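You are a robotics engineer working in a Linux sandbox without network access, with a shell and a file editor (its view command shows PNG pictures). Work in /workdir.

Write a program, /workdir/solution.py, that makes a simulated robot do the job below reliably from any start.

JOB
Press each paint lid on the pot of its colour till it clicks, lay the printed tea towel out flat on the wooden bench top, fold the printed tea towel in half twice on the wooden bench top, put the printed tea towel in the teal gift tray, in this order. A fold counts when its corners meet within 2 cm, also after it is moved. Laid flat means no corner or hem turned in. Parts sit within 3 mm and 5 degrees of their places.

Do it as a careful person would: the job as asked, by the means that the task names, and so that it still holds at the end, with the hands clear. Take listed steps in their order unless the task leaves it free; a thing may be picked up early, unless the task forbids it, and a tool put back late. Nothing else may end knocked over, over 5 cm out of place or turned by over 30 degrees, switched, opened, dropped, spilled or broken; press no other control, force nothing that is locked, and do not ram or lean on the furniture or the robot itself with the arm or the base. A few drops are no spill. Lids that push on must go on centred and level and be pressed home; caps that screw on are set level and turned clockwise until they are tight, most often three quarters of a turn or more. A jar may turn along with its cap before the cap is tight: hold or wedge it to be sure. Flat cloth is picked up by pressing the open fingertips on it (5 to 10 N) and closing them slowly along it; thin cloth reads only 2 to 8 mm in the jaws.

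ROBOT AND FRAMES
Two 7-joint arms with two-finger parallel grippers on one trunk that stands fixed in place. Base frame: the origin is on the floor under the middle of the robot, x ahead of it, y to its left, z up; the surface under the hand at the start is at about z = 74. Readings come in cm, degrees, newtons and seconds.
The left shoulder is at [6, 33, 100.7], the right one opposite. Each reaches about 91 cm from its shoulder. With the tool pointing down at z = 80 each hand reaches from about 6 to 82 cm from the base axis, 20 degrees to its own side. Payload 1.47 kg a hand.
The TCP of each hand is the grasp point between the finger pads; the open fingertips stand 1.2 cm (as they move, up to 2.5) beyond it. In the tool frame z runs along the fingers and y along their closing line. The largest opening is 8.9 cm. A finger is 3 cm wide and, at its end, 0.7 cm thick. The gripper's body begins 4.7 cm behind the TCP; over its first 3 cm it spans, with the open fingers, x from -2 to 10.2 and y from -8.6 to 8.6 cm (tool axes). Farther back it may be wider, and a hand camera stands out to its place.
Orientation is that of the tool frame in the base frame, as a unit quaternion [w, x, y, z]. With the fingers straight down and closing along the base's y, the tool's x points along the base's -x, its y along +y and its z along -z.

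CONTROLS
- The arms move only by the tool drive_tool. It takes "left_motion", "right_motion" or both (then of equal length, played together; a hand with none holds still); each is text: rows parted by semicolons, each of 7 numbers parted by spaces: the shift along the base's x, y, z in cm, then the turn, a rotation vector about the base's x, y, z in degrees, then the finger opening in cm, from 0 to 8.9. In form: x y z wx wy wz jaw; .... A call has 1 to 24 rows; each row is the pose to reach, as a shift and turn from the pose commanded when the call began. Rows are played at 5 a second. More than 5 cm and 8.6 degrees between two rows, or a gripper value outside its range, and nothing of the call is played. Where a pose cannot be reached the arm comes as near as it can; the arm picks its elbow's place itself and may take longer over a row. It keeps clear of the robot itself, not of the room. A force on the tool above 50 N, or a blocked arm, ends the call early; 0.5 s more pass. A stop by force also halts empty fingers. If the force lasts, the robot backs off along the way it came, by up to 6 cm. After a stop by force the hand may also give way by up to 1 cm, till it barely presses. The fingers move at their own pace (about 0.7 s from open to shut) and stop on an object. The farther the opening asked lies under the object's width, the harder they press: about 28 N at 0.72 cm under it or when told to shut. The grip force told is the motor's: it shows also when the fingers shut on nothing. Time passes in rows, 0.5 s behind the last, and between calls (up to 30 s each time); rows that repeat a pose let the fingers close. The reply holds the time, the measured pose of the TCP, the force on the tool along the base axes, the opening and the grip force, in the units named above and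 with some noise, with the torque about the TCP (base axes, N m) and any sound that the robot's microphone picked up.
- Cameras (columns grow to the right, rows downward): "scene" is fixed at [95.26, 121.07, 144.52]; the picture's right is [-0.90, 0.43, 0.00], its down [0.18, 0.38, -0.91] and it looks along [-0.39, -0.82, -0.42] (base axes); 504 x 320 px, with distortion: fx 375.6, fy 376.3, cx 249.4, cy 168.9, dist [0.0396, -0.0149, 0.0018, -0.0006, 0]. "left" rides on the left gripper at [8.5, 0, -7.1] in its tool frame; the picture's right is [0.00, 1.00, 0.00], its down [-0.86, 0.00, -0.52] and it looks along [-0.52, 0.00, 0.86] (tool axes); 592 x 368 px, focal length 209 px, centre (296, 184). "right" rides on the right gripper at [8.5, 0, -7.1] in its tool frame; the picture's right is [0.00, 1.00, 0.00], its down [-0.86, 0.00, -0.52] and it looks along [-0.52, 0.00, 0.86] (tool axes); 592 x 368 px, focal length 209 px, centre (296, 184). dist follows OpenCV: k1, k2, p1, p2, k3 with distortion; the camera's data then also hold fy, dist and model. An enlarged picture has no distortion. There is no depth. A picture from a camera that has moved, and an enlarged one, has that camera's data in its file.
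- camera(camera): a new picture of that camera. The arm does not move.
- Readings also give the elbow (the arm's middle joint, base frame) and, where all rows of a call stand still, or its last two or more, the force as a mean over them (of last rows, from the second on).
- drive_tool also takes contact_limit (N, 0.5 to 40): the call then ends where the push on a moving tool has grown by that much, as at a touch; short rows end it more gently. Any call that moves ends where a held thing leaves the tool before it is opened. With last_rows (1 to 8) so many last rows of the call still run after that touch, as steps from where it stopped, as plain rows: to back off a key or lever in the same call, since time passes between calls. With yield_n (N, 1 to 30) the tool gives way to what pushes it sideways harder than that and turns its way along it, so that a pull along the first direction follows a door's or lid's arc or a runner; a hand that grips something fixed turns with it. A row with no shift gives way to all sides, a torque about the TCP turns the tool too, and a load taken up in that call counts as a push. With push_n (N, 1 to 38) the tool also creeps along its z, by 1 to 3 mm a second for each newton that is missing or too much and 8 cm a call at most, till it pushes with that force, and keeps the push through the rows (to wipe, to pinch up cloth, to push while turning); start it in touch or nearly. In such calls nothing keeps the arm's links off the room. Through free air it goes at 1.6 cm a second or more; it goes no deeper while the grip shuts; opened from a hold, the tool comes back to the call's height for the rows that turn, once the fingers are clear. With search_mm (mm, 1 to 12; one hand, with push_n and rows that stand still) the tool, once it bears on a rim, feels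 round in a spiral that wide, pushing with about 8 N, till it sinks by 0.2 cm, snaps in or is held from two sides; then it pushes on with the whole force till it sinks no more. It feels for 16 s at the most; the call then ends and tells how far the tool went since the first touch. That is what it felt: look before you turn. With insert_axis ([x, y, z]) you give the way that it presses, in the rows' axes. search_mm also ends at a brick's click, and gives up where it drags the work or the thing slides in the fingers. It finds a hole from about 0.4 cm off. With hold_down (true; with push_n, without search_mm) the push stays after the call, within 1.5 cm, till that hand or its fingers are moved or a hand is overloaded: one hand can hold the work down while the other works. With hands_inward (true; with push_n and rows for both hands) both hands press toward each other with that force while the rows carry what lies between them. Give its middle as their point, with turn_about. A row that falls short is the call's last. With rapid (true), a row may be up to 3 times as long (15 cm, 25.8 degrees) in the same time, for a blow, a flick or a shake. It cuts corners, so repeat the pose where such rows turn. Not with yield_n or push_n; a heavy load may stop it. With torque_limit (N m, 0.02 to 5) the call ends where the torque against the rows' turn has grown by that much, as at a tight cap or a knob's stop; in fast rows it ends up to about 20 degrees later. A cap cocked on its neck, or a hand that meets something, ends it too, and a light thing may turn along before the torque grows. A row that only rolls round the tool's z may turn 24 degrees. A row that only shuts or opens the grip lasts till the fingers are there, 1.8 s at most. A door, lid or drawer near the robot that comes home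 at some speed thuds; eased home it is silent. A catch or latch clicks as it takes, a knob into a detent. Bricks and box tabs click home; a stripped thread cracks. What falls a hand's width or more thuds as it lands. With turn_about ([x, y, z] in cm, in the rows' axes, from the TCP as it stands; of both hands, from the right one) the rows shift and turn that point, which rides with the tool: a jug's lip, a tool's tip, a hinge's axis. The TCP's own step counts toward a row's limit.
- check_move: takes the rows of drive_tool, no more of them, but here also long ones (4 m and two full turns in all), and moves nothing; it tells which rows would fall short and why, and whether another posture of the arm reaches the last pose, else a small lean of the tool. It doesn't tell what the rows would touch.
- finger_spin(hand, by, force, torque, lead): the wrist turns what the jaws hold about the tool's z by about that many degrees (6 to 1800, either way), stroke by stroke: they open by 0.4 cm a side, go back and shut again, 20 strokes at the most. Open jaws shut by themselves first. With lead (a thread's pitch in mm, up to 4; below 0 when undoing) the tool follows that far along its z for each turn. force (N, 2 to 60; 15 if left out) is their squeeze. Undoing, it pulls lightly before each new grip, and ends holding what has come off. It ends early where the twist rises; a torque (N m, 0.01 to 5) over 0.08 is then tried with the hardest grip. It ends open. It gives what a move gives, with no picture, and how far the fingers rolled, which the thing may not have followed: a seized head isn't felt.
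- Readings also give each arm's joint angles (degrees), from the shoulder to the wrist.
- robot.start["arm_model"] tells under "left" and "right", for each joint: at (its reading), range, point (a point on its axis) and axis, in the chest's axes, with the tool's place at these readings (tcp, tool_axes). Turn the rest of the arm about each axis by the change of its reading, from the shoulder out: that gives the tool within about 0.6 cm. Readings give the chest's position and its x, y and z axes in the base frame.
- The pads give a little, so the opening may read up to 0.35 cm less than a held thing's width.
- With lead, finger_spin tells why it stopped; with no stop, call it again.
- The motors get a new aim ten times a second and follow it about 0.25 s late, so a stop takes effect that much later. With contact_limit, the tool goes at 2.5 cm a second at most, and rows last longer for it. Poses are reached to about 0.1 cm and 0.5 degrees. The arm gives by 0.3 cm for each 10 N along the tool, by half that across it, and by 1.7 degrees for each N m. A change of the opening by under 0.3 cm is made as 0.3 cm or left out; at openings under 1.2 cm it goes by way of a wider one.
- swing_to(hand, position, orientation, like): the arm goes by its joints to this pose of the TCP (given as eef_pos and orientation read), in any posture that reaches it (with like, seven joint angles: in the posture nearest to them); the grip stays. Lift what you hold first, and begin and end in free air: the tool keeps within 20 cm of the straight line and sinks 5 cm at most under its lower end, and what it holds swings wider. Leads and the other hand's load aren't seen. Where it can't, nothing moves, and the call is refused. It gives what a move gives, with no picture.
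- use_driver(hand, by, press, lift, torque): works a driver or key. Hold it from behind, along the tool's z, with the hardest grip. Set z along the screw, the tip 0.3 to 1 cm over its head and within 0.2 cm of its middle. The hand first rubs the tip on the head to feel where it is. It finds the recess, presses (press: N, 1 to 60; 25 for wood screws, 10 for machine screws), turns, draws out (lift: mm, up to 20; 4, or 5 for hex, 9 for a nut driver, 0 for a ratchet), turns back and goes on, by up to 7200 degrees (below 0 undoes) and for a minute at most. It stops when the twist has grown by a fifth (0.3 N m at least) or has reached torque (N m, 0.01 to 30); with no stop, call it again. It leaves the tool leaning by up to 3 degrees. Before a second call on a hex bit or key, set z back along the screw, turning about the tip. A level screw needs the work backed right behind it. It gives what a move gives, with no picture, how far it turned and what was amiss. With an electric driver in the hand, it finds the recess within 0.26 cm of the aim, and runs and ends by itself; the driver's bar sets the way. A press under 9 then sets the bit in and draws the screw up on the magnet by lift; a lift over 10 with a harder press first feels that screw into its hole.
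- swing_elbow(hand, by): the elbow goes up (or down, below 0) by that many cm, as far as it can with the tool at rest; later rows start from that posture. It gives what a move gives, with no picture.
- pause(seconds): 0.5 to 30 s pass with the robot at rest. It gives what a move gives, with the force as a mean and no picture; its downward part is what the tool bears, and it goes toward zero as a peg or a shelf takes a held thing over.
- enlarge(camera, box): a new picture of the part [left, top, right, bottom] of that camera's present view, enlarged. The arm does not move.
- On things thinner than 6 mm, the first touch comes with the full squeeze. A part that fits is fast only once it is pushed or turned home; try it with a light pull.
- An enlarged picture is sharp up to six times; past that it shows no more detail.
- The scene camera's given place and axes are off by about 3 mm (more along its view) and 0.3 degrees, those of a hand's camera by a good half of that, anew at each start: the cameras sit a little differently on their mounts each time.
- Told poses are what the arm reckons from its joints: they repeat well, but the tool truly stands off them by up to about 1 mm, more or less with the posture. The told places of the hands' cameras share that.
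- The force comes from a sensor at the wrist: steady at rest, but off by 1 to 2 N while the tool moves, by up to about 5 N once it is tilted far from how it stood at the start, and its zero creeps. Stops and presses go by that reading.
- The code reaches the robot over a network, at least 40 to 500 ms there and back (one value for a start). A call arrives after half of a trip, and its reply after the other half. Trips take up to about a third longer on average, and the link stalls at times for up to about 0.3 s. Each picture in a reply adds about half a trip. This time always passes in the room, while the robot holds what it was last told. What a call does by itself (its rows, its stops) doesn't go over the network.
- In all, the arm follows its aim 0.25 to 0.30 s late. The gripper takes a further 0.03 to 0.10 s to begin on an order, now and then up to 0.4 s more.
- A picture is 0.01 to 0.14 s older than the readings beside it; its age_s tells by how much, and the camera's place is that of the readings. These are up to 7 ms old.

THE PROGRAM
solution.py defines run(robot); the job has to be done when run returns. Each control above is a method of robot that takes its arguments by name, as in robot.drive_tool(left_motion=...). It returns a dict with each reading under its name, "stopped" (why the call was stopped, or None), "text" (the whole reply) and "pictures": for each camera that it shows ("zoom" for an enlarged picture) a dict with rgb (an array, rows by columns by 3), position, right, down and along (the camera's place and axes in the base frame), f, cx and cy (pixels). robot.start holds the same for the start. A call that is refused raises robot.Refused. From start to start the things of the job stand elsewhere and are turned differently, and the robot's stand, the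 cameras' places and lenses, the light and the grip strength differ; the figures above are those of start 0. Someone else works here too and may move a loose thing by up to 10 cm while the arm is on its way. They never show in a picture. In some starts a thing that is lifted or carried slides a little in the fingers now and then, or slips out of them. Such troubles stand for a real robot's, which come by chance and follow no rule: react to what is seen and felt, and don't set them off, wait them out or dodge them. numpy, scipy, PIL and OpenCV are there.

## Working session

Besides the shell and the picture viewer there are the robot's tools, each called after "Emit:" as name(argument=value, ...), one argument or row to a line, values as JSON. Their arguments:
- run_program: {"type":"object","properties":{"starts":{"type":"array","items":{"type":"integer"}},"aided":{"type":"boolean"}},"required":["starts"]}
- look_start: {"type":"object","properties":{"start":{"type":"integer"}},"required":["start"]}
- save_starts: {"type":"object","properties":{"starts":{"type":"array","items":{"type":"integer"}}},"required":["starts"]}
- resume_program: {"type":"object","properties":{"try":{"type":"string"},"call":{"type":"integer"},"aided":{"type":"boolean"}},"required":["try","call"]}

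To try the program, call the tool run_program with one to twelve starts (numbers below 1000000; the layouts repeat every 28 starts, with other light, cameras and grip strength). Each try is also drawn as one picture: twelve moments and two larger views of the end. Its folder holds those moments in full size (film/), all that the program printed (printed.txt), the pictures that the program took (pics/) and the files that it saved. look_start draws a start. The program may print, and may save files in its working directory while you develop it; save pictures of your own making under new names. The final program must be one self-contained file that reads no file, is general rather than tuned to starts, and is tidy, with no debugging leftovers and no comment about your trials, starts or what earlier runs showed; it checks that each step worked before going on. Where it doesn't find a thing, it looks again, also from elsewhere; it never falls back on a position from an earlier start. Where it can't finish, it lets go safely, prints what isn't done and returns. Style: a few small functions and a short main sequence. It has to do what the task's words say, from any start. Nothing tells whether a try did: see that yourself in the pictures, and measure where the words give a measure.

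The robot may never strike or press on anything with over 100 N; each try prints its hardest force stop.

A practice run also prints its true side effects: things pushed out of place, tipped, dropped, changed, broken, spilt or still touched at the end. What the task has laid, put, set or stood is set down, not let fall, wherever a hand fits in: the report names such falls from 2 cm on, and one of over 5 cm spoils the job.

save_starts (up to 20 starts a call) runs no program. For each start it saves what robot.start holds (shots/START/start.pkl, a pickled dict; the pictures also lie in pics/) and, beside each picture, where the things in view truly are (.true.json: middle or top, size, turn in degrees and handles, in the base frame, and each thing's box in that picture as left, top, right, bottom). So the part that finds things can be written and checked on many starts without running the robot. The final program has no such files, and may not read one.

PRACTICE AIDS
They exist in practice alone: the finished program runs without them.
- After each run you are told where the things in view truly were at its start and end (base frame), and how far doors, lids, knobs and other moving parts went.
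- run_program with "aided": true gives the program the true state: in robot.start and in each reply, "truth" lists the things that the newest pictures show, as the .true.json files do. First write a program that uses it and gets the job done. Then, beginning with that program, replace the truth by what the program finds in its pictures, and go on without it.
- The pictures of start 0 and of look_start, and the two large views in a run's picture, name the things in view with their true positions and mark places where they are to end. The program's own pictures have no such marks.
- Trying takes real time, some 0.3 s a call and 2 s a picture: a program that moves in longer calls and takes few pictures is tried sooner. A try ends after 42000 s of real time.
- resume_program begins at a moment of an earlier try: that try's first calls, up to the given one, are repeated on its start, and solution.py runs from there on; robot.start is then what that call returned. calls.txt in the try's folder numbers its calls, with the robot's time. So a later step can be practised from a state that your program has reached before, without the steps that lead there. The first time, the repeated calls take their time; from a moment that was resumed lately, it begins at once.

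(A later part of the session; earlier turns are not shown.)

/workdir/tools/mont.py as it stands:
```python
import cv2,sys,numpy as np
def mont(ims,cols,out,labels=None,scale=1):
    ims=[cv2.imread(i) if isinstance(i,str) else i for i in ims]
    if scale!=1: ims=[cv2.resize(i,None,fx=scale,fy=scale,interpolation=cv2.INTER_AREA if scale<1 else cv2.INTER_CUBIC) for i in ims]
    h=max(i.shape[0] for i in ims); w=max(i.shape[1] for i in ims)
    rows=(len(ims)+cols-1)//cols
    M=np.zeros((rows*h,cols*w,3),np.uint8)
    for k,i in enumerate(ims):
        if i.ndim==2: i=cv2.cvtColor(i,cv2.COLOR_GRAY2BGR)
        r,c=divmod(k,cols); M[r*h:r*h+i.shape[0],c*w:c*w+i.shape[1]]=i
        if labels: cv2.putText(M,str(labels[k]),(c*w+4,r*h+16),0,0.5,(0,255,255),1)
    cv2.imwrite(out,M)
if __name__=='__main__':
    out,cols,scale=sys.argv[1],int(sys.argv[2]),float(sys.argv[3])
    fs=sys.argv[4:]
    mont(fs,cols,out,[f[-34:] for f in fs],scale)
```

Emit:
run_program(
  starts=[0],
  aided=true,
)

```text
start 0: the program ran to its end; ended at 14 s after 10 calls; force stops 0; side effects: none; picture: runs/003_start0/film.png
truly, at the start (base frame, cm): red paint lid middle [47.2, -58.1, 74.6], turned -89.0 degrees; yellow paint lid middle [45.0, -41.0, 75.5], turned 146.0 degrees; green paint lid middle [44.1, -49.3, 75.5], turned -155.0 degrees; blue paint lid middle [44.6, -25.8, 74.6], turned 47.0 degrees; orange paint lid middle [33.1, -56.0, 74.6], turned 83.0 degrees; black paint lid middle [31.2, -45.9, 75.3], turned 20.0 degrees; printed tea towel middle [69.3, 38.0, 76.0], its own corners [[74.9, 43.7, 74.1], [67.6, 44.2, 74.1], [71.0, 39.6, 74.8], [73.3, 43.3, 75.2]], 21% lying open; wooden bench top top [67.3, -7.8, 74.0], turned 90.0 degrees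; towel tray top [40.1, 30.5, 74.4], turned -89.0 degrees; paint set middle [60.3, -43.8, 76.1], turned -90.0 degrees; lid board middle [41.3, -44.8, 74.4], turned -90.0 degrees; teal gift tray middle [40.1, 30.5, 75.7], turned -89.0 degrees
truly, at the end (base frame, cm): red paint lid middle [47.2, -58.1, 74.6], turned -89.0 degrees; yellow paint lid middle [45.0, -41.0, 75.5], turned 146.0 degrees; green paint lid middle [44.1, -49.3, 75.5], turned -155.0 degrees; blue paint lid middle [44.6, -25.8, 74.6], turned 47.0 degrees; black paint lid middle [31.2, -45.9, 75.3], turned 20.0 degrees; printed tea towel middle [69.3, 38.0, 76.0], its own corners [[74.9, 43.7, 74.1], [67.6, 44.2, 74.1], [71.0, 39.6, 74.8], [73.3, 43.3, 75.2]], 21% lying open; wooden bench top top [67.3, -7.8, 74.0], turned 90.0 degrees; towel tray top [40.1, 30.5, 74.4], turned -89.0 degrees; paint set middle [60.3, -43.8, 76.1], turned -90.0 degrees; lid board middle [41.3, -44.8, 74.4], turned -90.0 degrees; teal gift tray middle [40.1, 30.5, 75.7], turned -89.0 degrees
-0.03, -0.03, 0.01]
right_width: 8.89
right_finger_force: 0.1
right_joint angles: [113.3, -37.4, -115.5, 108.4, -39.1, 60.1, -165.7]
right_elbow: [18.1, -49.1, 122.6]
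left joints allow a turn about the tool's z of: [0.0, -360.0]
right joints allow a turn about the tool's z of: [360.0, -20.0]
chest position: [0.0, -0.01, 100.73]
chest axes: [[1.0, 0.0002, 0.0], [-0.0002, 1.0, 0.0], [0.0, 0.0, 1.0]]
['stopped', 'text', 'time_s', 'left_eef_pos', 'left_orientation', 'left_wrist_force', 'left_ft_torque', 'left_width', 'left_finger_force', 'left_joint angles', 'left_elbow', 'right_eef_pos', 'right_orientation', 'right_wrist_force', 'right_ft_torque', 'right_width', 'right_finger_force', 'right_joint angles', 'right_elbow', "left joints allow a turn about the tool's z of", "right joints allow a turn about the tool's z of", 'chest position', 'chest axes', 'truth', 'pictures'] []
  look right None 1.4s (368, 592, 3)
taken ['stopped', 'text', 'taken', 'truth', 'pictures']
  look right [196, 60, 396, 220] 1.8s (368, 592, 3)
{'position': array([ 49.78, -43.8 ,  93.13]), 'right': array([-0.0024,  1.    ,  0.    ]), 'down': array([0.8557, 0.002 , 0.5175]), 'along': array([ 0.5175,  0.0013, -0.8557]), 'f': 481.0, 'cx': 296.0, 'cy': 285.2, 'age_s': 0.048}
2.30 times; it has an f, cx and cy of its own
  look left None 1.7s (368, 592, 3)
  look scene [140, 135, 230, 175] 1.5s (319, 504, 3)
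  look scene [150, 225, 250, 300] 1.6s (319, 504, 3)
  t=7.1 (4.6s) right n=12 pos [ 52.21 -44.31  85.91] F [ 0.2 -0.2  0.2] w 0.00 stop None 
  t=7.1 (4.6s) left n=12 pos [67.58 39.35 93.35] F [ 0.   0.1 -0.1] w 8.89 stop None 
  look right None 1.3s (368, 592, 3)
  look left None 1.7s (368, 592, 3)
16.096775770187378 time_s: 14.0
left_eef_pos: [67.59, 39.25, 93.38]
left_orientation: [-0.112, 0.124, 0.986, 0.0]
left_wrist_force: [0.1, -0.1, 0.0]
left_mean force: [0.08, -0.13, -0.05]
left_ft_torque: [0.0, 0.02, -0.01]
left_width: 8.89
left_finger_force: 0.1
left_joint angles: [-31.6, 78.2, 105.2, 48.1, -88.4, 121.8, -175.3]
left_elbow: [32.81, 43.6, 108.0]
right_eef_pos: [52.23, -44.34, 85.9]
right_orientation: [0.001, 0.003, 1.0, -0.001]
right_wrist_force: [0.2, 0.0, 0.2]
right_mean force: [0.25, -0.05, 0.16]
right_ft_torque: [0.01, 0.03, 0.0]
right_width: 0.0
right_finger_force: 22.3
right_joint angles: [95.4, -34.0, -102.8, 122.1, -40.7, 56.9, -164.5]
right_elbow: [12.69, -49.8, 124.3]
chest position: [0.0, -0.01, 100.73]
chest axes: [[1.0, 0.0, 0.0], [0.0, 1.0, 0.0], [0.0, 0.0, 1.0]]
```

```bash
cd /workdir; ls -R runs/003_start0 | head -60; head -30 runs/003_start0/printed.txt; cat runs/003_start0/calls.txt | cut -c1-200; python3 tools/mont.py tmp/a.png 3 1 runs/003_start0/pics/0*[1-9]_*.png
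```

```text
runs/003_start0:
calls.txt
film
film.png
pics
printed.txt
solution.py

runs/003_start0/film:
00_0s.png
01_0s.png
02_5s.png
03_5s.png
04_5s.png
05_5s.png
06_14s.png
07_14s.png
08_14s.png
09_14s.png
10_14s.png
11_14s.png

runs/003_start0/pics:
000_left.json
000_left.png
000_right.json
000_right.png
000_scene.json
000_scene.png
002_right.json
002_right.png
003_zoom.json
003_zoom.png
004_left.json
004_left.png
005_zoom.json
005_zoom.png
006_zoom.json
006_zoom.png
009_right.json
009_right.png
010_left.json
010_left.png
/workdir/runs/003_start0 ['.link', 'solution.py', 'printed.txt', 'pics']
  t=2.9 (5.9s) right n=10 pos [ 58.34 -43.77  86.02] F [-0.2  0.2  0.4] w 8.89 stop None 
  t=2.9 (5.9s) left n=10 pos [67.35 38.06 93.9 ] F [-0.1 -0.3 -0.3] w 8.89 stop None 
time_s: 2.9
left_eef_pos: [67.35, 38.06, 93.9]
left_orientation: [-0.13, 0.0, 0.991, 0.0]
left_wrist_force: [-0.1, -0.3, -0.3]
left_ft_torque: [0.05, 0.02, -0.01]
left_width: 8.89
left_finger_force: 0.0
left_joint angles: [-17.4, 52.6, 31.3, 46.0, -23.3, 101.2, -175.4]
left_elbow: [31.6, 38.19, 114.9]
right_eef_pos: [58.34, -43.77, 86.02]
right_orientation: [0.0, -0.002, 1.0, 0.001]
right_wrist_force: [-0.2, 0.2, 0.4]
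right_ft_torque: [-0.03, -0.03, 0.01]
right_width: 8.89
right_finger_force: 0.1
right_joint angles: [113.3, -37.4, -115.5, 108.4, -39.1, 60.1, -165.7]
right_elbow: [18.1, -49.1, 122.6]
left joints allow a turn about the tool's z of: [0.0, -360.0]
right joints allow a turn about the tool's z of: [360.0, -20.0]
chest position: [0.0, -0.01, 100.73]
chest axes: [[1.0, 0.0002, 0.0], [-0.0002, 1.0, 0.0], [0.0, 0.0, 1.0]]
['stopped', 'text', 'time_s', 'left_eef_pos', 'left_orientation', 'left_wrist_force', 'left_ft_torque', 'left_width', 'left_finger_force', 'left_joint angles', 'left_elbow', 'right_eef_pos', 'right_orientation', 'right_wrist_force', 'right_ft_torque', 'right_width', 'right_finger_force', 'right_joint angles', 'right_elbow', "left joints allow a turn about the tool's z of", "right joints allow a turn about the tool's z of", 'chest position', 'chest axes', 'truth', 'pictures'] []
  look right None 1.4s (368, 592, 3)
taken ['stopped', 'text', 'taken', 'truth', 'pictures']
  look right [196, 60, 396, 220] 1.8s (368, 592, 3)
{'position': array([ 49.78, -43.8 ,  93.13]), 'right': array([-0.0024,  1.    ,  0.    ]), 'down': array([0.8557, 0.002 , 0.5175]), 'along': array([ 0.5175,  0.0013, -0.8557]), 'f': 481.0, 'cx': 296.0, 'cy': 285.2, 'age_s': 0.048}
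2.30 times; it has an f, cx and cy of its own
1 2.9 s drive_tool
2 3.2 s camera
3 3.7 s enlarge
4 4.2 s camera
5 4.7 s enlarge
6 5.3 s enlarge
7 7.1 s drive_tool
8 7.4 s camera
9 8.0 s camera
10 14.0 s pause
```

View /workdir/tmp/a.png

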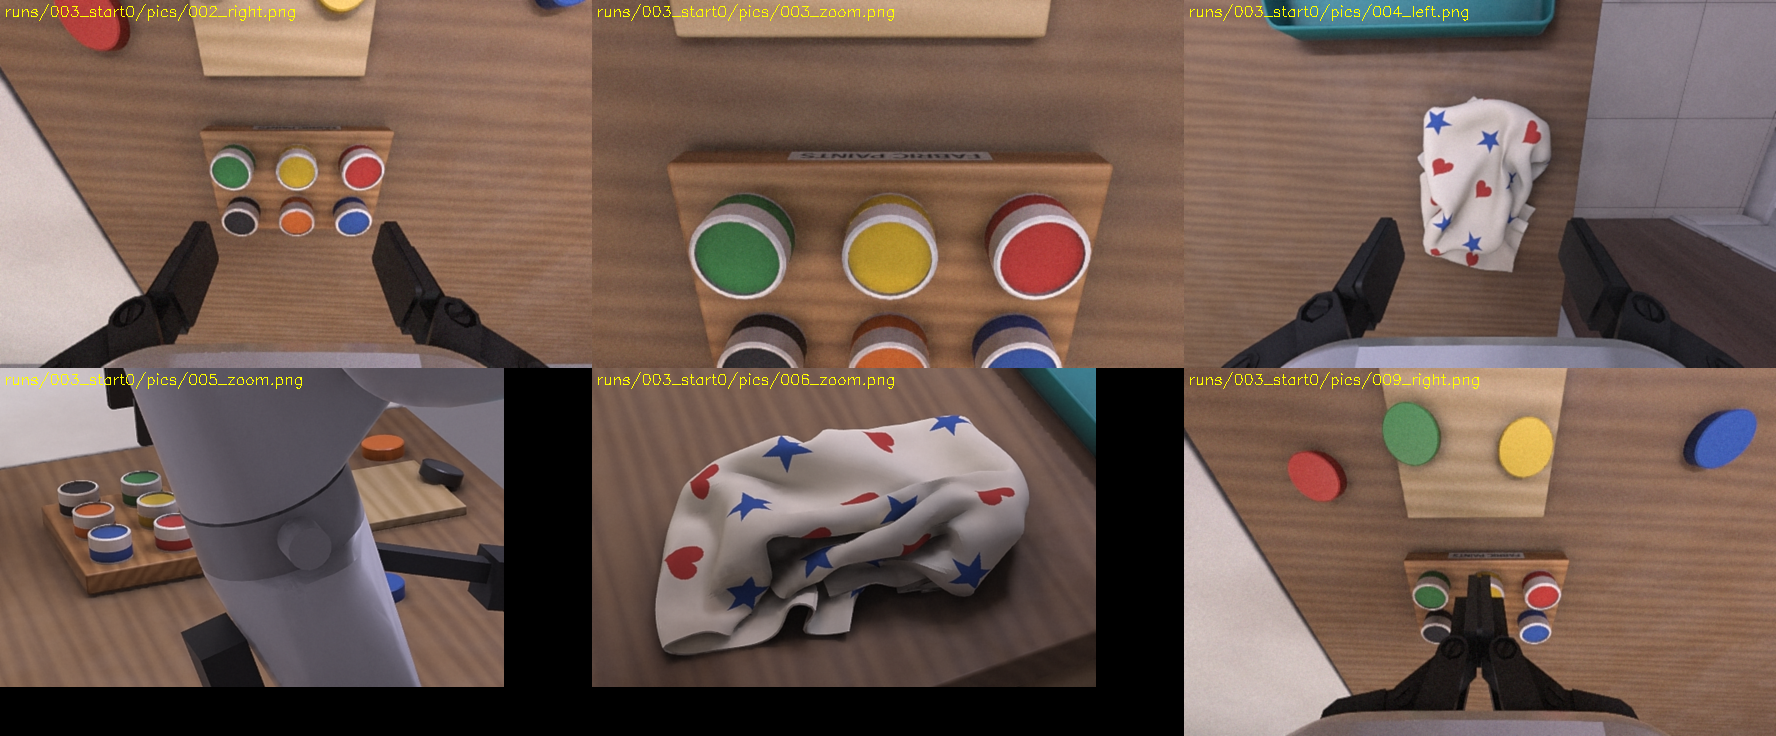

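```bash
cd /workdir; cat > src/base.py <<'E'
import time
import cv2
import numpy as np
from scipy.spatial.transform import Rotation as Rot

HANDS = ("left", "right")
OTHER = {"left": "right", "right": "left"}
SHOULDER = {"left": np.array([6.0, 33.0]), "right": np.array([6.0, -33.0])}
OPEN = 8.9
TOP = 74.0
DOWN = Rot.from_matrix(np.diag([-1.0, 1.0, -1.0]))


def vec(*a):
    return np.array(a, float)


def unit(v):
    return v / max(np.linalg.norm(v), 1e-9)


def heading(v):
    return np.degrees(np.arctan2(v[1], v[0]))


def toward(angle):
    return vec(np.cos(np.radians(angle)), np.sin(np.radians(angle)))


def tip_length(jaw):
    """How far the fingertips stand beyond the TCP at this opening."""
    return np.sqrt(5.5 ** 2 - (jaw / 2 - 0.9) ** 2) - 3.0

TIP = 2.45

def pose(xy, z, yaw=180.0, lean=(0.0, 0.0)):
    """Fingertip place, turn about the tool and the lean of the fingers (degrees toward base x and y)."""
    return vec(xy[0], xy[1], z, yaw, lean[0], lean[1])


def rotation(p):
    return Rot.from_rotvec([p[5], -p[4], 0], degrees=True) * Rot.from_euler("z", p[3], degrees=True) * DOWN


def tcp(p):
    return p[:3] - rotation(p).apply([0, 0, TIP])


class Bot:
    def __init__(self, robot):
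        self.robot = robot
        self.state = robot.start
        self.jaw = {h: min(OPEN, robot.start[h + "_width"]) if robot.start[h + "_finger_force"] < 3 else 0.0 for h in HANDS}

    def pos(self, h):
        return np.array(self.state[h + "_eef_pos"], float)

    def rot(self, h):
        w, x, y, z = self.state[h + "_orientation"]
        return Rot.from_quat([x, y, z, w])

    def pose(self, h):
        z = self.rot(h).apply([0, 0, 1])
        lean = unit(z[:2]) * np.degrees(np.arccos(np.clip(-z[2], -1, 1)))
        x = (Rot.from_rotvec([lean[1], -lean[0], 0], degrees=True).inv() * self.rot(h)).apply([-1, 0, 0])
        roll = self.state[h + "_joint angles"][6] * (1 if h == "left" else -1)
        about = 180 + roll + heading(self.pos(h)[:2] - SHOULDER[h])
        tip = self.pos(h) + TIP * z
        return pose(tip, tip[2], about + (heading(x) - about + 180) % 360 - 180, lean)

    def force(self, h):
        return np.array(self.state[h + "_wrist_force"], float)

    def width(self, h):
        return self.state[h + "_width"]

    def play(self, rows, **opt):
        text = {h + "_motion": "; ".join(" ".join("%.3f" % v for v in r) for r in rs) for h, rs in rows.items()}
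        t = time.time()
        self.state = self.robot.drive_tool(**text, **opt)
        self.ncall = getattr(self, "ncall", 0) + 1
        for h in rows:
            self.jaw[h] = rows[h][-1][6]
            print("  #%d t=%.1f (%.0fs) %s n=%d pose %s F %s w %.2f" % (self.ncall, self.state["time_s"], time.time() - t, h[0], len(rows[h]), np.round(self.pose(h), 1).tolist(), self.force(h).tolist(), self.width(h)), self.state["stopped"] or "", opt or "", [l for l in self.state["text"].split("\n") if not l.startswith(("left", "right", "chest", "time_s", "stopped"))] or "")
        return self.state

    def follow(self, paths, jaw=None, step=4.0, turn=8.0, **opt):
        """Move the hands together through their lists of poses."""
        dense = {h: [self.pose(h)] for h in paths}
        for goals in zip(*paths.values()):
            legs = {h: (dense[h][-1], g) for h, g in zip(paths, goals)}
            n = max(max(np.linalg.norm(b[:3] - a[:3]) / step, np.linalg.norm(b[3:] - a[3:]) / turn) for a, b in legs.values())
            n = max(1, int(np.ceil(n)))
            for h, (a, b) in legs.items():
                dense[h] += [a + (b - a) * i / n for i in range(1, n + 1)]
        count = len(dense[h]) - 1
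        for first in range(0, count, 24):
            rows = {}
            for h, ps in dense.items():
                j = self.jaw[h] if jaw is None else jaw
                rows[h] = [[*(tcp(p) - tcp(ps[first])), *(rotation(p) * rotation(ps[first]).inv()).as_rotvec(degrees=True), j] for p in ps[first + 1:first + 25]]
            if self.play(rows, **opt)["stopped"]:
                break
        return self.state

    def go(self, h, *poses, **kw):
        return self.follow({h: poses}, **kw)

    def fingers(self, hands, *jaws, **opt):
        return self.play({h: [[0, 0, 0, 0, 0, 0, j] for j in jaws] for h in hands}, **opt)

    def look(self, cam, box=None):
        t = time.time()
        self.ncall = getattr(self, "ncall", 0) + 1
        if box is None:
            rep = self.robot.camera(camera=cam)
            pic = rep["pictures"][cam]
        else:
            rep = self.robot.enlarge(camera=cam, box=[int(round(b)) for b in box])
            pic = rep["pictures"]["zoom"]
        self.truth = {t["name"]: t for t in rep.get("truth", [])}
        tw = self.truth.get("printed tea towel", {})
        print("  #%d look %s %s" % (self.ncall, cam, box), tw.get("own_corners", ""), tw.get("lies_open", ""), tw.get("top_z", ""))
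        return pic
E
cat > src/e2.py <<'E'
def pinch(b, h, xy, yaw, opening=4.0):
    b.go(h, pose(xy, TOP + 8, yaw), pose(xy, TOP + 1.5, yaw), jaw=opening)
    b.go(h, pose(xy, TOP - 0.5, yaw), step=0.4, contact_limit=3)
    b.fingers([h], opening, opening, *np.linspace(opening, 0, 8), 0, push_n=7)

def run(robot):
    b = Bot(robot)
    T = {t["name"]: t for t in robot.start["truth"]}
    tw = vec(*T["printed tea towel"]["centre"])[:2]
    bx, by, _ = T["wooden bench top"]["top"]
    b.follow({"left": [pose(tw + [-6, 0], 100, 180)], "right": [pose((50, by - 35), 105, 450 - 180)]})
    b.look("left")
    pinch(b, "left", tw + [-6, 0], 180, 5)
    b.look("left")
    b.go("left", pose(tw + [-6, 0], 100, 180), pose((50, by + 15), 125, 180))
    b.look("left"); b.look("scene"); b.look("right")
    b.go("left", pose((50, by - 5), 125, 180), pose((50, by - 5), 110, 180), pose((50, by + 20), 80, 180), step=2.5)
    b.look("left"); b.look("scene"); b.look("right")
E
cat src/base.py src/e2.py > solution.py
```

```text
(no output)
```

Emit:
run_program(
  starts=[0,3,5],
  aided=true,
)

```text
start 0: the program ran to its end; ended at 31 s after 15 calls; force stops 0; side effects: tea towel is still touched; picture: runs/004_start0/film.png
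truly, at the start (base frame, cm): red paint lid middle [47.2, -58.1, 74.6], turned -89.0 degrees; yellow paint lid middle [45.0, -41.0, 75.5], turned 146.0 degrees; green paint lid middle [44.1, -49.3, 75.5], turned -155.0 degrees; blue paint lid middle [44.6, -25.8, 74.6], turned 47.0 degrees; orange paint lid middle [33.1, -56.0, 74.6], turned 83.0 degrees; black paint lid middle [31.2, -45.9, 75.3], turned 20.0 degrees; printed tea towel middle [69.3, 38.0, 76.0], its own corners [[74.9, 43.7, 74.1], [67.6, 44.2, 74.1], [71.0, 39.6, 74.8], [73.3, 43.3, 75.2]], 21% lying open; wooden bench top top [67.3, -7.8, 74.0], turned 90.0 degrees; towel tray top [40.1, 30.5, 74.4], turned -89.0 degrees; paint set middle [60.3, -43.8, 76.1], turned -90.0 degrees; lid board middle [41.3, -44.8, 74.4], turned -90.0 degrees; teal gift tray middle [40.1, 30.5, 75.7], turned -89.0 degrees
truly, at the end (base frame, cm): red paint lid middle [47.2, -58.1, 74.6], turned -89.0 degrees; yellow paint lid middle [45.0, -41.0, 75.5], turned 146.0 degrees; green paint lid middle [44.1, -49.3, 75.5], turned -155.0 degrees; blue paint lid middle [44.6, -25.8, 74.6], turned 47.0 degrees; orange paint lid middle [33.1, -56.0, 74.6], turned 83.0 degrees; black paint lid middle [31.2, -45.9, 75.3], turned 20.0 degrees; printed tea towel middle [53.5, 22.0, 93.2], its own corners [[61.0, 25.0, 74.1], [56.2, 25.3, 74.1], [45.1, 25.0, 92.0], [53.9, 27.5, 89.7]], 12% lying open; wooden bench top top [67.3, -7.8, 74.0], turned 90.0 degrees; towel tray top [40.1, 30.5, 74.4], turned -89.0 degrees; paint set middle [60.3, -43.8, 76.1], turned -90.0 degrees; lid board middle [41.3, -44.8, 74.4], turned -90.0 degrees; teal gift tray middle [40.1, 30.5, 75.7], turned -89.0 degrees
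  #1 t=5.5 (11s) l n=23 pose [63.3, 38.0, 100.0, 179.9, -0.1, -0.1] F [-0.2, -0.3, -0.1] w 8.89   
  #1 t=5.5 (11s) r n=23 pose [50.1, -42.9, 105.0, 270.2, 0.2, -0.1] F [0.3, 0.2, 0.0] w 8.89   
  #2 look left None [[74.9, 43.7, 74.1], [67.6, 44.2, 74.1], [71.0, 39.6, 74.8], [73.3, 43.3, 75.2]] 0.21 80.3
  #3 t=8.5 (11s) l n=7 pose [63.3, 38.0, 75.5, 180.3, 0.2, 0.1] F [-0.2, -0.1, 0.5] w 5.02   
  #4 t=10.3 (15s) l n=5 pose [63.4, 38.0, 74.7, 180.1, 0.5, 0.3] F [0.0, -0.2, 1.5] w 5.02 stopped in row 4 (left hand): the force on the tool changed by as much as was asked; the commanded pose now lies on the row's line, as far along as the tool got {'contact_limit': 3} 
  #5 t=18.8 (125s) l n=11 pose [63.5, 38.1, 74.6, 179.9, 0.2, 0.2] F [-0.3, 1.2, 7.6] w 0.72  {'push_n': 7} 
  #6 look left None [[74.8, 43.8, 74.1], [67.8, 43.8, 74.1], [71.3, 38.8, 75.4], [73.4, 42.8, 75.1]] 0.2 79.3
  #7 t=24.3 (80s) l n=18 pose [50.9, 10.0, 122.2, 179.9, -0.1, -0.1] F [0.0, 0.0, -0.4] w 0.27   
  #8 look left None [[59.4, 9.1, 87.6], [56.0, 9.3, 87.1], [45.1, 13.1, 107.1], [54.2, 14.2, 104.4]] 0.12 124.1
  #9 look scene None [[60.0, 15.9, 88.2], [56.4, 14.0, 87.4], [45.2, 12.7, 107.0], [53.6, 16.1, 105.0]] 0.11 124.1
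  #10 look right None [[59.7, 10.2, 87.6], [55.7, 10.2, 87.1], [45.2, 12.7, 107.0], [53.9, 14.6, 104.5]] 0.12 124.1
  #11 t=27.0 (20s) l n=24 pose [50.9, 9.7, 122.1, 179.9, -0.1, -0.1] F [0.0, -0.2, -0.2] w 0.27   
  #12 t=29.6 (34s) l n=8 pose [50.9, 22.2, 107.2, 179.9, -0.0, -0.2] F [-0.1, -0.2, -0.5] w 0.27   
  #13 look left None [[61.0, 25.0, 74.1], [56.2, 25.3, 74.1], [45.2, 24.9, 91.9], [53.8, 27.4, 89.7]] 0.12 109.1
  #14 look scene None [[61.0, 25.0, 74.1], [56.2, 25.3, 74.1], [45.1, 24.8, 91.9], [53.8, 27.4, 89.7]] 0.12 109.1
  #15 look right None [[61.0, 25.0, 74.1], [56.2, 25.3, 74.1], [45.1, 24.9, 92.0], [53.8, 27.4, 89.7]] 0.12 109.1

start 3: the program ran to its end; ended at 23 s after 15 calls; force stops 0; side effects: tea towel is still touched; picture: runs/004_start3/film.png
truly, at the start (base frame, cm): red paint lid middle [35.5, -66.3, 74.6], turned -72.0 degrees; yellow paint lid middle [24.8, -36.6, 74.6], turned 170.0 degrees; green paint lid middle [47.4, -32.0, 74.6], turned -45.0 degrees; blue paint lid middle [31.6, -43.9, 75.5], turned 80.0 degrees; orange paint lid middle [40.0, -59.2, 74.6], turned 44.0 degrees; black paint lid middle [35.2, -26.8, 74.6], turned -16.0 degrees; printed tea towel middle [63.3, 34.2, 76.0], its own corners [[67.7, 40.9, 74.1], [60.4, 40.0, 74.1], [64.7, 36.1, 74.8], [66.2, 40.3, 75.3]], 21% lying open; wooden bench top top [62.3, -12.8, 74.0], turned 90.0 degrees; towel tray top [35.8, 26.5, 74.4], turned -94.0 degrees; teal gift tray middle [35.8, 26.5, 75.7], turned -94.0 degrees; lid board middle [36.3, -49.8, 74.4], turned -90.0 degrees; paint set middle [55.3, -48.8, 76.1], turned -90.0 degrees
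truly, at the end (base frame, cm): red paint lid middle [35.5, -66.3, 74.6], turned -72.0 degrees; yellow paint lid middle [24.8, -36.6, 74.6], turned 170.0 degrees; green paint lid middle [47.4, -32.0, 74.6], turned -45.0 degrees; blue paint lid middle [31.6, -43.9, 75.5], turned 80.0 degrees; orange paint lid middle [40.0, -59.2, 74.6], turned 44.0 degrees; black paint lid middle [35.2, -26.8, 74.6], turned -16.0 degrees; printed tea towel middle [53.4, 20.1, 90.9], its own corners [[61.4, 20.2, 74.7], [60.3, 19.6, 74.4], [55.8, 21.9, 99.9], [50.3, 23.0, 88.0]], 10% lying open; wooden bench top top [62.3, -12.8, 74.0], turned 90.0 degrees; towel tray top [35.8, 26.5, 74.4], turned -94.0 degrees; paint set middle [55.3, -48.8, 76.1], turned -90.0 degrees; teal gift tray middle [35.8, 26.5, 75.7], turned -94.0 degrees; lid board middle [36.3, -49.8, 74.4], turned -90.0 degrees
  #1 t=5.2 (12s) l n=23 pose [57.3, 34.2, 100.0, 180.0, -0.2, 0.0] F [0.3, 0.1, 0.3] w 8.88   
  #1 t=5.2 (12s) r n=23 pose [50.0, -47.9, 105.0, 269.9, -0.3, -0.2] F [0.0, -0.6, 0.3] w 8.88   
  #2 look left None [[67.7, 40.9, 74.1], [60.4, 40.0, 74.1], [64.7, 36.1, 74.8], [66.2, 40.3, 75.3]] 0.21 80.3
  #3 t=7.5 (10s) l n=7 pose [57.3, 34.2, 75.6, 179.9, 0.1, -0.1] F [0.0, 0.3, 0.6] w 5.01   
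  #4 t=9.1 (14s) l n=6 pose [57.4, 34.3, 74.7, 179.9, 0.1, -0.0] F [0.2, 0.0, 1.9] w 5.01 stopped in row 4 (left hand): the force on the tool changed by as much as was asked; the commanded pose now lies on the row's line, as far along as the tool got {'contact_limit': 3} 
  #5 t=13.8 (57s) l n=11 pose [57.5, 34.0, 74.8, 180.1, 0.5, 0.0] F [0.5, -1.3, 7.4] w 0.67  {'push_n': 7} 
  #6 look left None [[67.4, 41.1, 74.1], [60.6, 39.4, 74.1], [65.3, 35.6, 75.6], [66.2, 40.0, 75.5]] 0.2 79.6
  #7 t=18.3 (66s) l n=18 pose [50.9, 7.1, 120.9, 180.0, -0.2, 0.1] F [0.2, 0.3, -0.1] w 0.53   
  #8 look left None [[60.1, 11.5, 86.1], [59.4, 12.4, 86.3], [55.9, 8.8, 117.0], [50.7, 9.6, 105.1]] 0.09 123.1
  #9 look scene None [[60.0, 7.3, 85.8], [59.5, 8.1, 85.9], [55.8, 8.2, 116.8], [50.5, 9.4, 105.0]] 0.1 123.1
  #10 look right None [[59.0, 6.8, 85.6], [58.5, 7.4, 85.6], [55.8, 8.1, 116.8], [50.4, 9.3, 105.0]] 0.09 123.1
  #11 t=19.9 (15s) l n=24 pose [50.8, 6.8, 120.9, 180.0, -0.2, 0.0] F [0.1, 0.4, -0.6] w 0.53   
  #12 t=22.4 (47s) l n=9 pose [50.8, 20.9, 104.0, 180.1, -0.3, -0.0] F [-0.1, -0.3, 0.1] w 0.53   
  #13 look left None [[61.4, 20.2, 74.7], [60.3, 19.6, 74.4], [55.8, 22.0, 99.9], [50.3, 22.9, 88.0]] 0.1 106.1
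  #14 look scene None [[61.4, 20.2, 74.7], [60.3, 19.6, 74.4], [55.8, 21.9, 99.9], [50.3, 23.4, 88.0]] 0.1 106.1
  #15 look right None [[61.4, 20.2, 74.7], [60.3, 19.6, 74.4], [55.8, 21.9, 99.9], [50.3, 23.3, 88.0]] 0.1 106.1

start 5: the program ran to its end; ended at 26 s after 15 calls; force stops 0; side effects: tea towel is still touched; picture: runs/004_start5/film.png
truly, at the start (base frame, cm): red paint lid middle [31.1, -52.5, 74.6], turned -98.0 degrees; yellow paint lid middle [40.1, -42.3, 75.5], turned 172.0 degrees; green paint lid middle [43.4, -54.8, 74.6], turned -79.0 degrees; orange paint lid middle [27.8, -18.4, 74.6], turned -151.0 degrees; black paint lid middle [40.5, -16.3, 74.6], turned 35.0 degrees; printed tea towel middle [64.8, 44.6, 76.0], its own corners [[69.6, 51.0, 74.1], [62.2, 50.5, 74.1], [66.2, 46.4, 74.8], [68.0, 50.5, 75.3]], 21% lying open; wooden bench top top [62.3, -2.8, 74.0], turned 90.0 degrees; towel tray top [34.7, 37.5, 74.4], turned -88.0 degrees; paint set middle [55.3, -38.8, 76.1], turned -90.0 degrees; lid board middle [36.3, -40.6, 74.4], turned -90.0 degrees; teal gift tray middle [34.7, 37.5, 75.7], turned -88.0 degrees
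truly, at the end (base frame, cm): red paint lid middle [31.1, -52.5, 74.6], turned -98.0 degrees; yellow paint lid middle [40.1, -42.3, 75.5], turned 172.0 degrees; green paint lid middle [43.4, -54.8, 74.6], turned -79.0 degrees; blue paint lid middle [28.9, -44.2, 75.5], turned -168.0 degrees; orange paint lid middle [27.8, -18.4, 74.6], turned -151.0 degrees; black paint lid middle [40.5, -16.3, 74.6], turned 35.0 degrees; printed tea towel middle [52.2, 22.7, 96.3], its own corners [[56.2, 25.8, 74.6], [54.1, 22.1, 74.5], [49.8, 26.9, 98.1], [48.3, 27.9, 94.2]], 10% lying open; wooden bench top top [62.3, -2.8, 74.0], turned 90.0 degrees; towel tray top [34.7, 37.5, 74.4], turned -88.0 degrees; paint set middle [55.3, -38.8, 76.1], turned -90.0 degrees; lid board middle [36.3, -40.6, 74.4], turned -90.0 degrees; teal gift tray middle [34.7, 37.5, 75.7], turned -88.0 degrees
  #1 t=5.2 (12s) l n=23 pose [58.8, 44.6, 100.0, 180.2, -0.2, -0.1] F [0.4, -0.5, 0.1] w 8.87   
  #1 t=5.2 (12s) r n=23 pose [50.0, -37.9, 105.0, 269.8, 0.1, 0.1] F [0.0, 0.0, -0.2] w 8.87   
  #2 look left None [[69.6, 51.0, 74.1], [62.2, 50.5, 74.1], [66.2, 46.4, 74.8], [68.0, 50.5, 75.3]] 0.21 80.4
  #3 t=7.4 (9s) l n=7 pose [58.8, 44.7, 75.5, 179.7, 0.3, 0.1] F [0.4, 0.1, 0.3] w 5.00   
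  #4 t=8.9 (15s) l n=5 pose [58.9, 44.6, 74.7, 180.1, 0.3, 0.2] F [0.1, 0.0, 2.0] w 5.00 stopped in row 4 (left hand): the force on the tool changed by as much as was asked; the commanded pose now lies on the row's line, as far along as the tool got {'contact_limit': 3} 
  #5 t=18.1 (130s) l n=11 pose [58.9, 44.7, 74.7, 179.9, 0.3, 0.3] F [0.0, 0.2, 6.9] w 0.76  {'push_n': 7} 
  #6 look left None [[69.3, 51.2, 74.1], [62.3, 50.0, 74.1], [66.7, 46.2, 75.5], [68.1, 50.5, 75.6]] 0.2 79.5
  #7 t=22.7 (67s) l n=18 pose [50.1, 13.1, 123.8, 180.1, -0.5, -0.3] F [0.2, 0.4, -0.7] w 0.40   
  #8 look left None [[56.7, 17.7, 87.9], [54.4, 14.2, 87.7], [49.8, 16.9, 111.4], [48.2, 17.6, 107.4]] 0.11 125.8
  #9 look scene None [[56.1, 17.6, 88.0], [53.3, 14.2, 87.8], [49.8, 16.7, 111.4], [48.2, 18.2, 107.5]] 0.11 125.9
  #10 look right None [[55.4, 17.3, 87.9], [53.3, 14.1, 87.8], [49.8, 16.7, 111.4], [48.2, 17.7, 107.5]] 0.11 125.9
  #11 t=24.0 (12s) l n=24 pose [50.0, 12.7, 123.8, 180.1, -0.5, -0.3] F [0.0, 0.4, -0.4] w 0.40   
  #12 t=26.1 (31s) l n=7 pose [50.1, 23.6, 110.7, 180.0, -0.3, -0.3] F [0.1, -0.3, -0.6] w 0.40   
  #13 look left None [[55.1, 29.7, 75.0], [53.5, 26.7, 74.8], [49.8, 27.5, 98.3], [48.2, 28.8, 94.4]] 0.11 112.7
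  #14 look scene None [[55.8, 28.0, 74.7], [54.1, 24.9, 74.6], [49.9, 27.0, 98.2], [48.3, 28.2, 94.2]] 0.11 112.7
  #15 look right None [[56.4, 26.3, 74.6], [54.5, 22.7, 74.6], [49.9, 26.8, 98.1], [48.3, 27.9, 94.2]] 0.11 112.7
```

```bash
cd /workdir; ls -ld --time-style=full-iso runs/*/solution.py runs/*/printed.txt
```

```text
-rw-r--r-- 1 agent agent 3189 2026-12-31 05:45:42.621838916 +0000 runs/003_start0/printed.txt
-rw-r--r-- 1 agent agent 4009 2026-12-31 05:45:03.751543193 +0000 runs/003_start0/solution.py
-rw-r--r-- 1 agent agent 1874 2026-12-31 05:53:33.642949242 +0000 runs/004_start0/printed.txt
-rw-r--r-- 1 agent agent 5796 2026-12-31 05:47:40.536886666 +0000 runs/004_start0/solution.py
-rw-r--r-- 1 agent agent 1852 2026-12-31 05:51:52.470953785 +0000 runs/004_start3/printed.txt
-rw-r--r-- 1 agent agent 5796 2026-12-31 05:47:40.434678933 +0000 runs/004_start3/solution.py
-rw-r--r-- 1 agent agent 1867 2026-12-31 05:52:39.190951687 +0000 runs/004_start5/printed.txt
-rw-r--r-- 1 agent agent 5796 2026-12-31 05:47:41.663827702 +0000 runs/004_start5/solution.py
```

```bash
cd /workdir; R=runs/004_start; python3 tools/mont.py tmp/a.png 3 1 ${R}0/pics/{002,006,008,010,015}*.png ${R}5/pics/009*.png
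```

```text
[ WARN:0@0.018] global loadsave.cpp:275 findDecoder imread_('runs/004_start0/pics/002*.png'): can't open/read file: check file path/integrity
[ WARN:0@0.018] global loadsave.cpp:275 findDecoder imread_('runs/004_start0/pics/006*.png'): can't open/read file: check file path/integrity
[ WARN:0@0.028] global loadsave.cpp:275 findDecoder imread_('runs/004_start0/pics/010*.png'): can't open/read file: check file path/integrity
[ WARN:0@0.028] global loadsave.cpp:275 findDecoder imread_('runs/004_start0/pics/015*.png'): can't open/read file: check file path/integrity
[ WARN:0@0.028] global loadsave.cpp:275 findDecoder imread_('runs/004_start5/pics/009*.png'): can't open/read file: check file path/integrity
Traceback (most recent call last):
  File "/workdir/tools/mont.py", line 16, in <module>
    mont(fs,cols,out,[f[-34:] for f in fs],scale)
    ~~~~^^^^^^^^^^^^^^^^^^^^^^^^^^^^^^^^^^^^^^^^^
  File "/workdir/tools/mont.py", line 5, in mont
    h=max(i.shape[0] for i in ims); w=max(i.shape[1] for i in ims)
  File "/workdir/tools/mont.py", line 5, in <genexpr>
    h=max(i.shape[0] for i in ims); w=max(i.shape[1] for i in ims)
          ^^^^^^^
AttributeError: 'NoneType' object has no attribute 'shape'
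```

View /workdir/tmp/a.png

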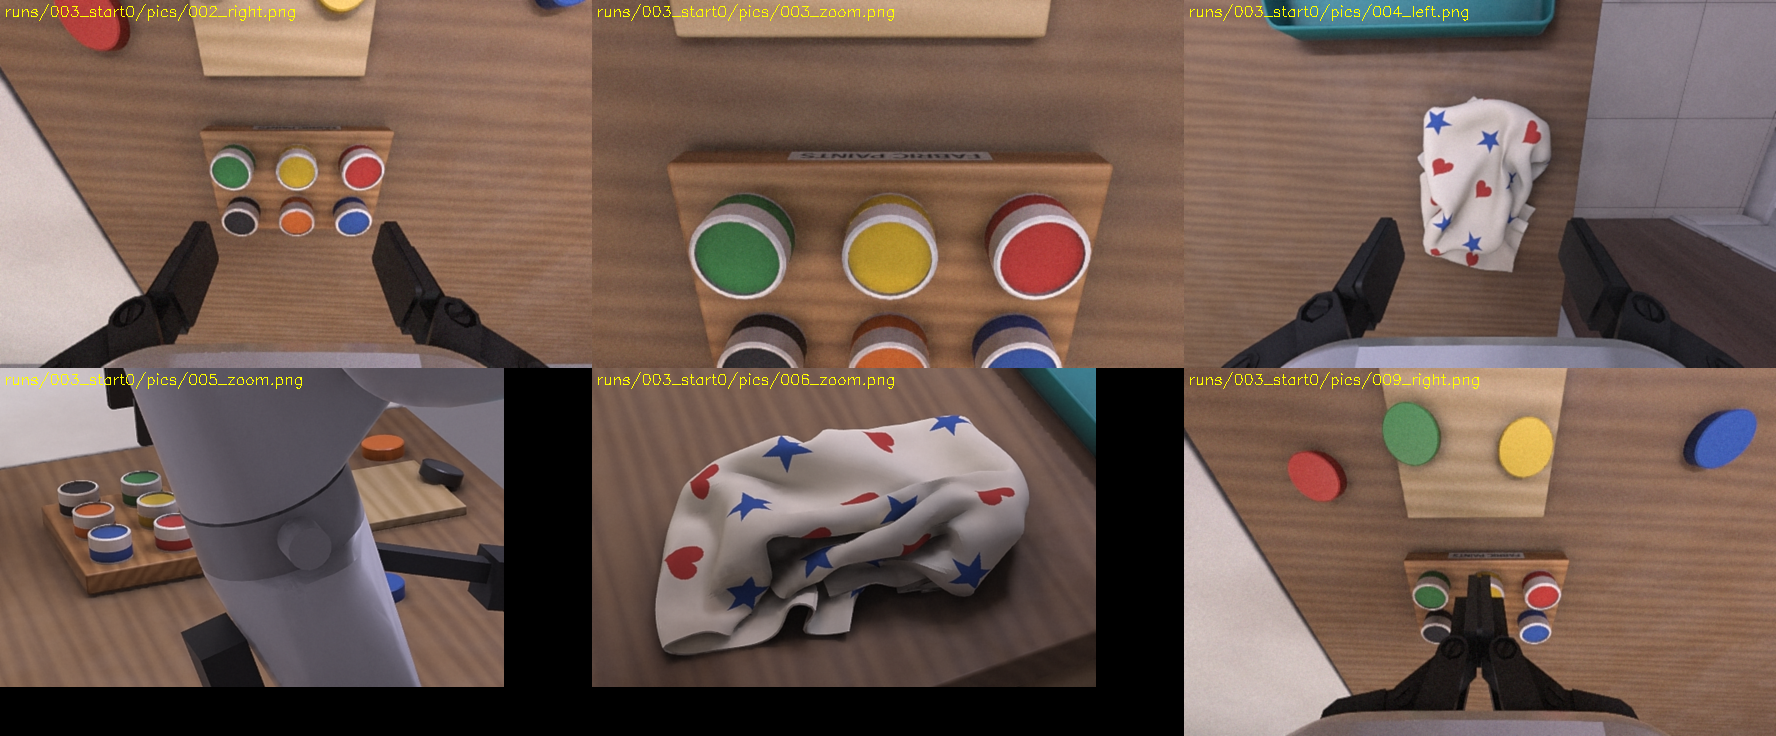

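```bash
cd /workdir; ls runs/004_start0/pics/*.png; cat > tools/pv.py <<'E'
import sys,glob,os
sys.path.insert(0,'/workdir/tools')
from mont import mont
# usage: pv.py cols scale run:idx,idx ...   (idx among the program's own pictures)
cols,scale=int(sys.argv[1]),float(sys.argv[2]); fs=[];lab=[]
for a in sys.argv[3:]:
    r,_,ix=a.partition(':')
    ps=[p for p in sorted(glob.glob(f'/workdir/runs/{r}/pics/*.png')) if not os.path.basename(p).startswith('000')]
    idx=range(len(ps)) if not ix else [int(i) for i in ix.split(',')]
    for i in idx: fs.append(ps[i]); lab.append(f'{r}:{i} '+os.path.basename(ps[i])[:-4])
mont(fs,cols,'/workdir/tmp/a.png',lab,scale)
E
python3 tools/pv.py 3 1 004_start0:0,1,2,4,7 004_start5:3
```

```text
runs/004_start0/pics/000_left.png
runs/004_start0/pics/000_right.png
runs/004_start0/pics/000_scene.png
runs/004_start0/pics/003_left.png
runs/004_start0/pics/008_left.png
runs/004_start0/pics/011_left.png
runs/004_start0/pics/012_scene.png
runs/004_start0/pics/013_right.png
runs/004_start0/pics/016_left.png
runs/004_start0/pics/017_scene.png
runs/004_start0/pics/018_right.png
```

View /workdir/tmp/a.png

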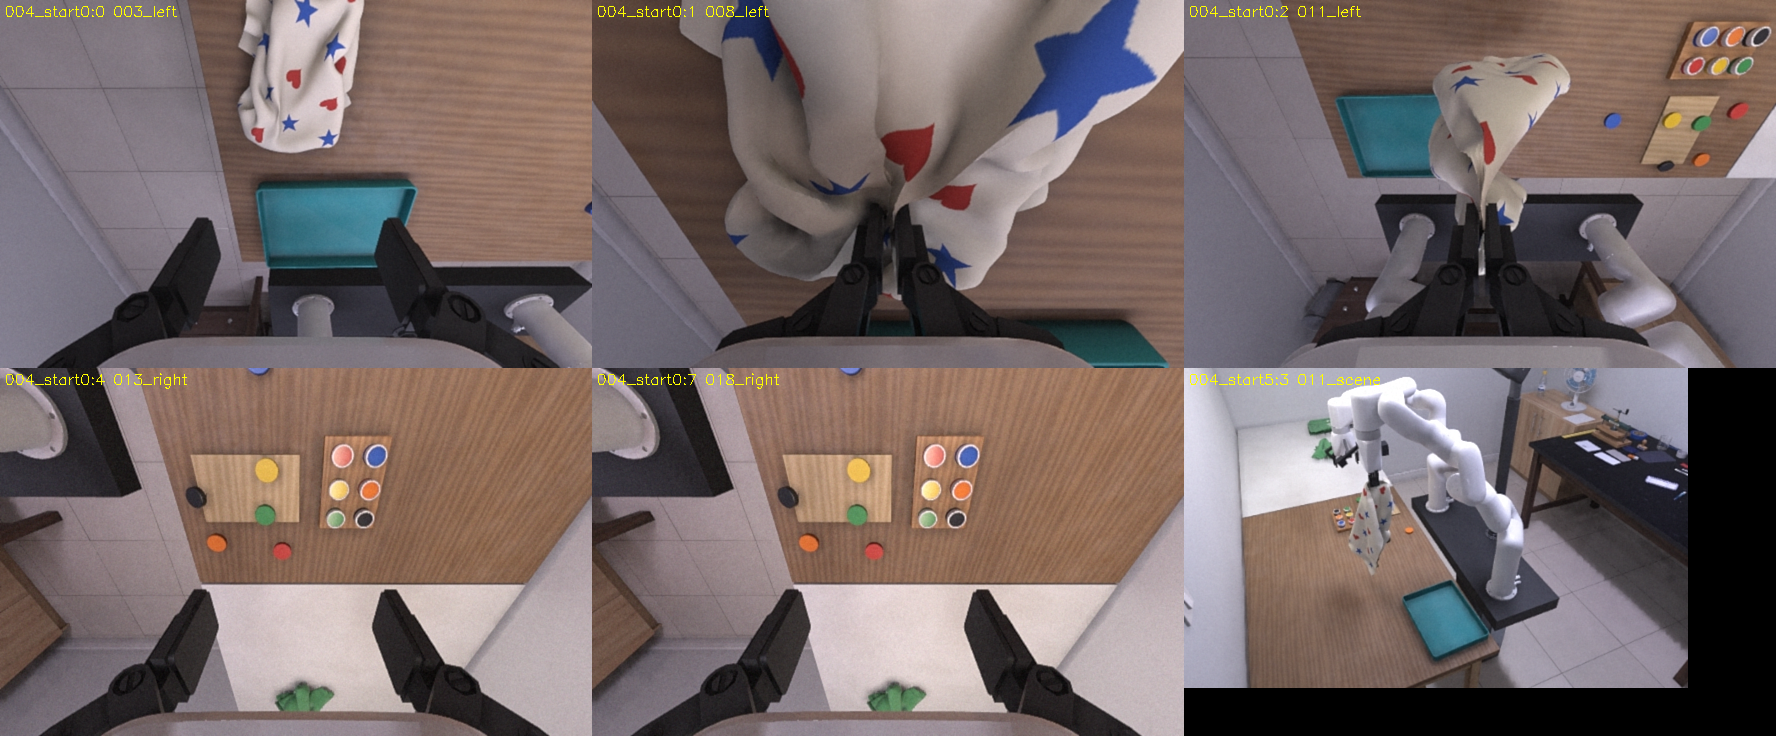

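```bash
cd /workdir; cat > src/geom.py <<'E'


def project(pic, points):
    d = np.asarray(points, np.float32) - np.float32(pic["position"])
    depth = np.maximum(d @ np.float32(pic["along"]), 1e-3)
    return np.stack([pic["cx"] + pic["f"] * (d @ np.float32(pic["right"])) / depth,
                     pic["cy"] + pic["f"] * (d @ np.float32(pic["down"])) / depth], -1) - 0.5


def locate(pic, pixels, z):
    """Where the rays of these pixels meet the level plane at height z."""
    px = np.asarray(pixels, float) + 0.5
    ray = (pic["along"] + (px[..., :1] - pic["cx"]) / pic["f"] * pic["right"]
           + (px[..., 1:] - pic["cy"]) / pic["f"] * pic["down"])
    return pic["position"] + ray * (z - pic["position"][2]) / np.minimum(ray[..., 2:], -1e-3)


def sample(image, pixels):
    px = np.float32(pixels)
    return cv2.remap(image, px[..., 0], px[..., 1], cv2.INTER_LINEAR)
E
cat > tools/common.py <<'E'
import sys,json,glob,os,pickle,cv2,numpy as np
sys.path.insert(0,'/workdir/tools')
from mont import mont
def loadpic(f):
    p=json.load(open(f[:-4]+'.json'))
    for k in ('position','right','down','along'): p[k]=np.array(p[k],float)
    p['rgb']=cv2.imread(f)[:,:,::-1].copy(); p['file']=f
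    return p
def runpics(r):
    return [loadpic(f) for f in sorted(glob.glob(f'/workdir/runs/{r}/pics/*.png')) if not os.path.basename(f).startswith('000')]
def start(s): return pickle.load(open(f'/workdir/shots/{s}/start.pkl','rb'))
def truth(s): return {t['name']:t for t in json.load(open(f'/workdir/shots/{s%28}/pics/000_scene.true.json'))['things']}
def src(*names):
    g={}
    exec(''.join(open(f'/workdir/src/{n}.py').read() for n in names),g)
    return g
E
cat > tmp/c1.py <<'E'
import sys; sys.path.insert(0,'tools')
from common import *
ims=[]
for s in [1,6,9,10,13,15,21,22,23]:
    p=start(s)['pictures']['left']; im=p['rgb']
    L=np.log(cv2.GaussianBlur(im,(0,0),1).astype(float)+4)
    a=L[...,0]-L[...,2]
    ims+= [im[:,:,::-1].copy(), cv2.applyColorMap(np.uint8(np.clip((a+0.2)/1.2*255,0,255)),cv2.COLORMAP_TURBO)]
mont(ims,6,'tmp/a.png',scale=0.55)
E
python3 tmp/c1.py
```

```text
(no output)
```

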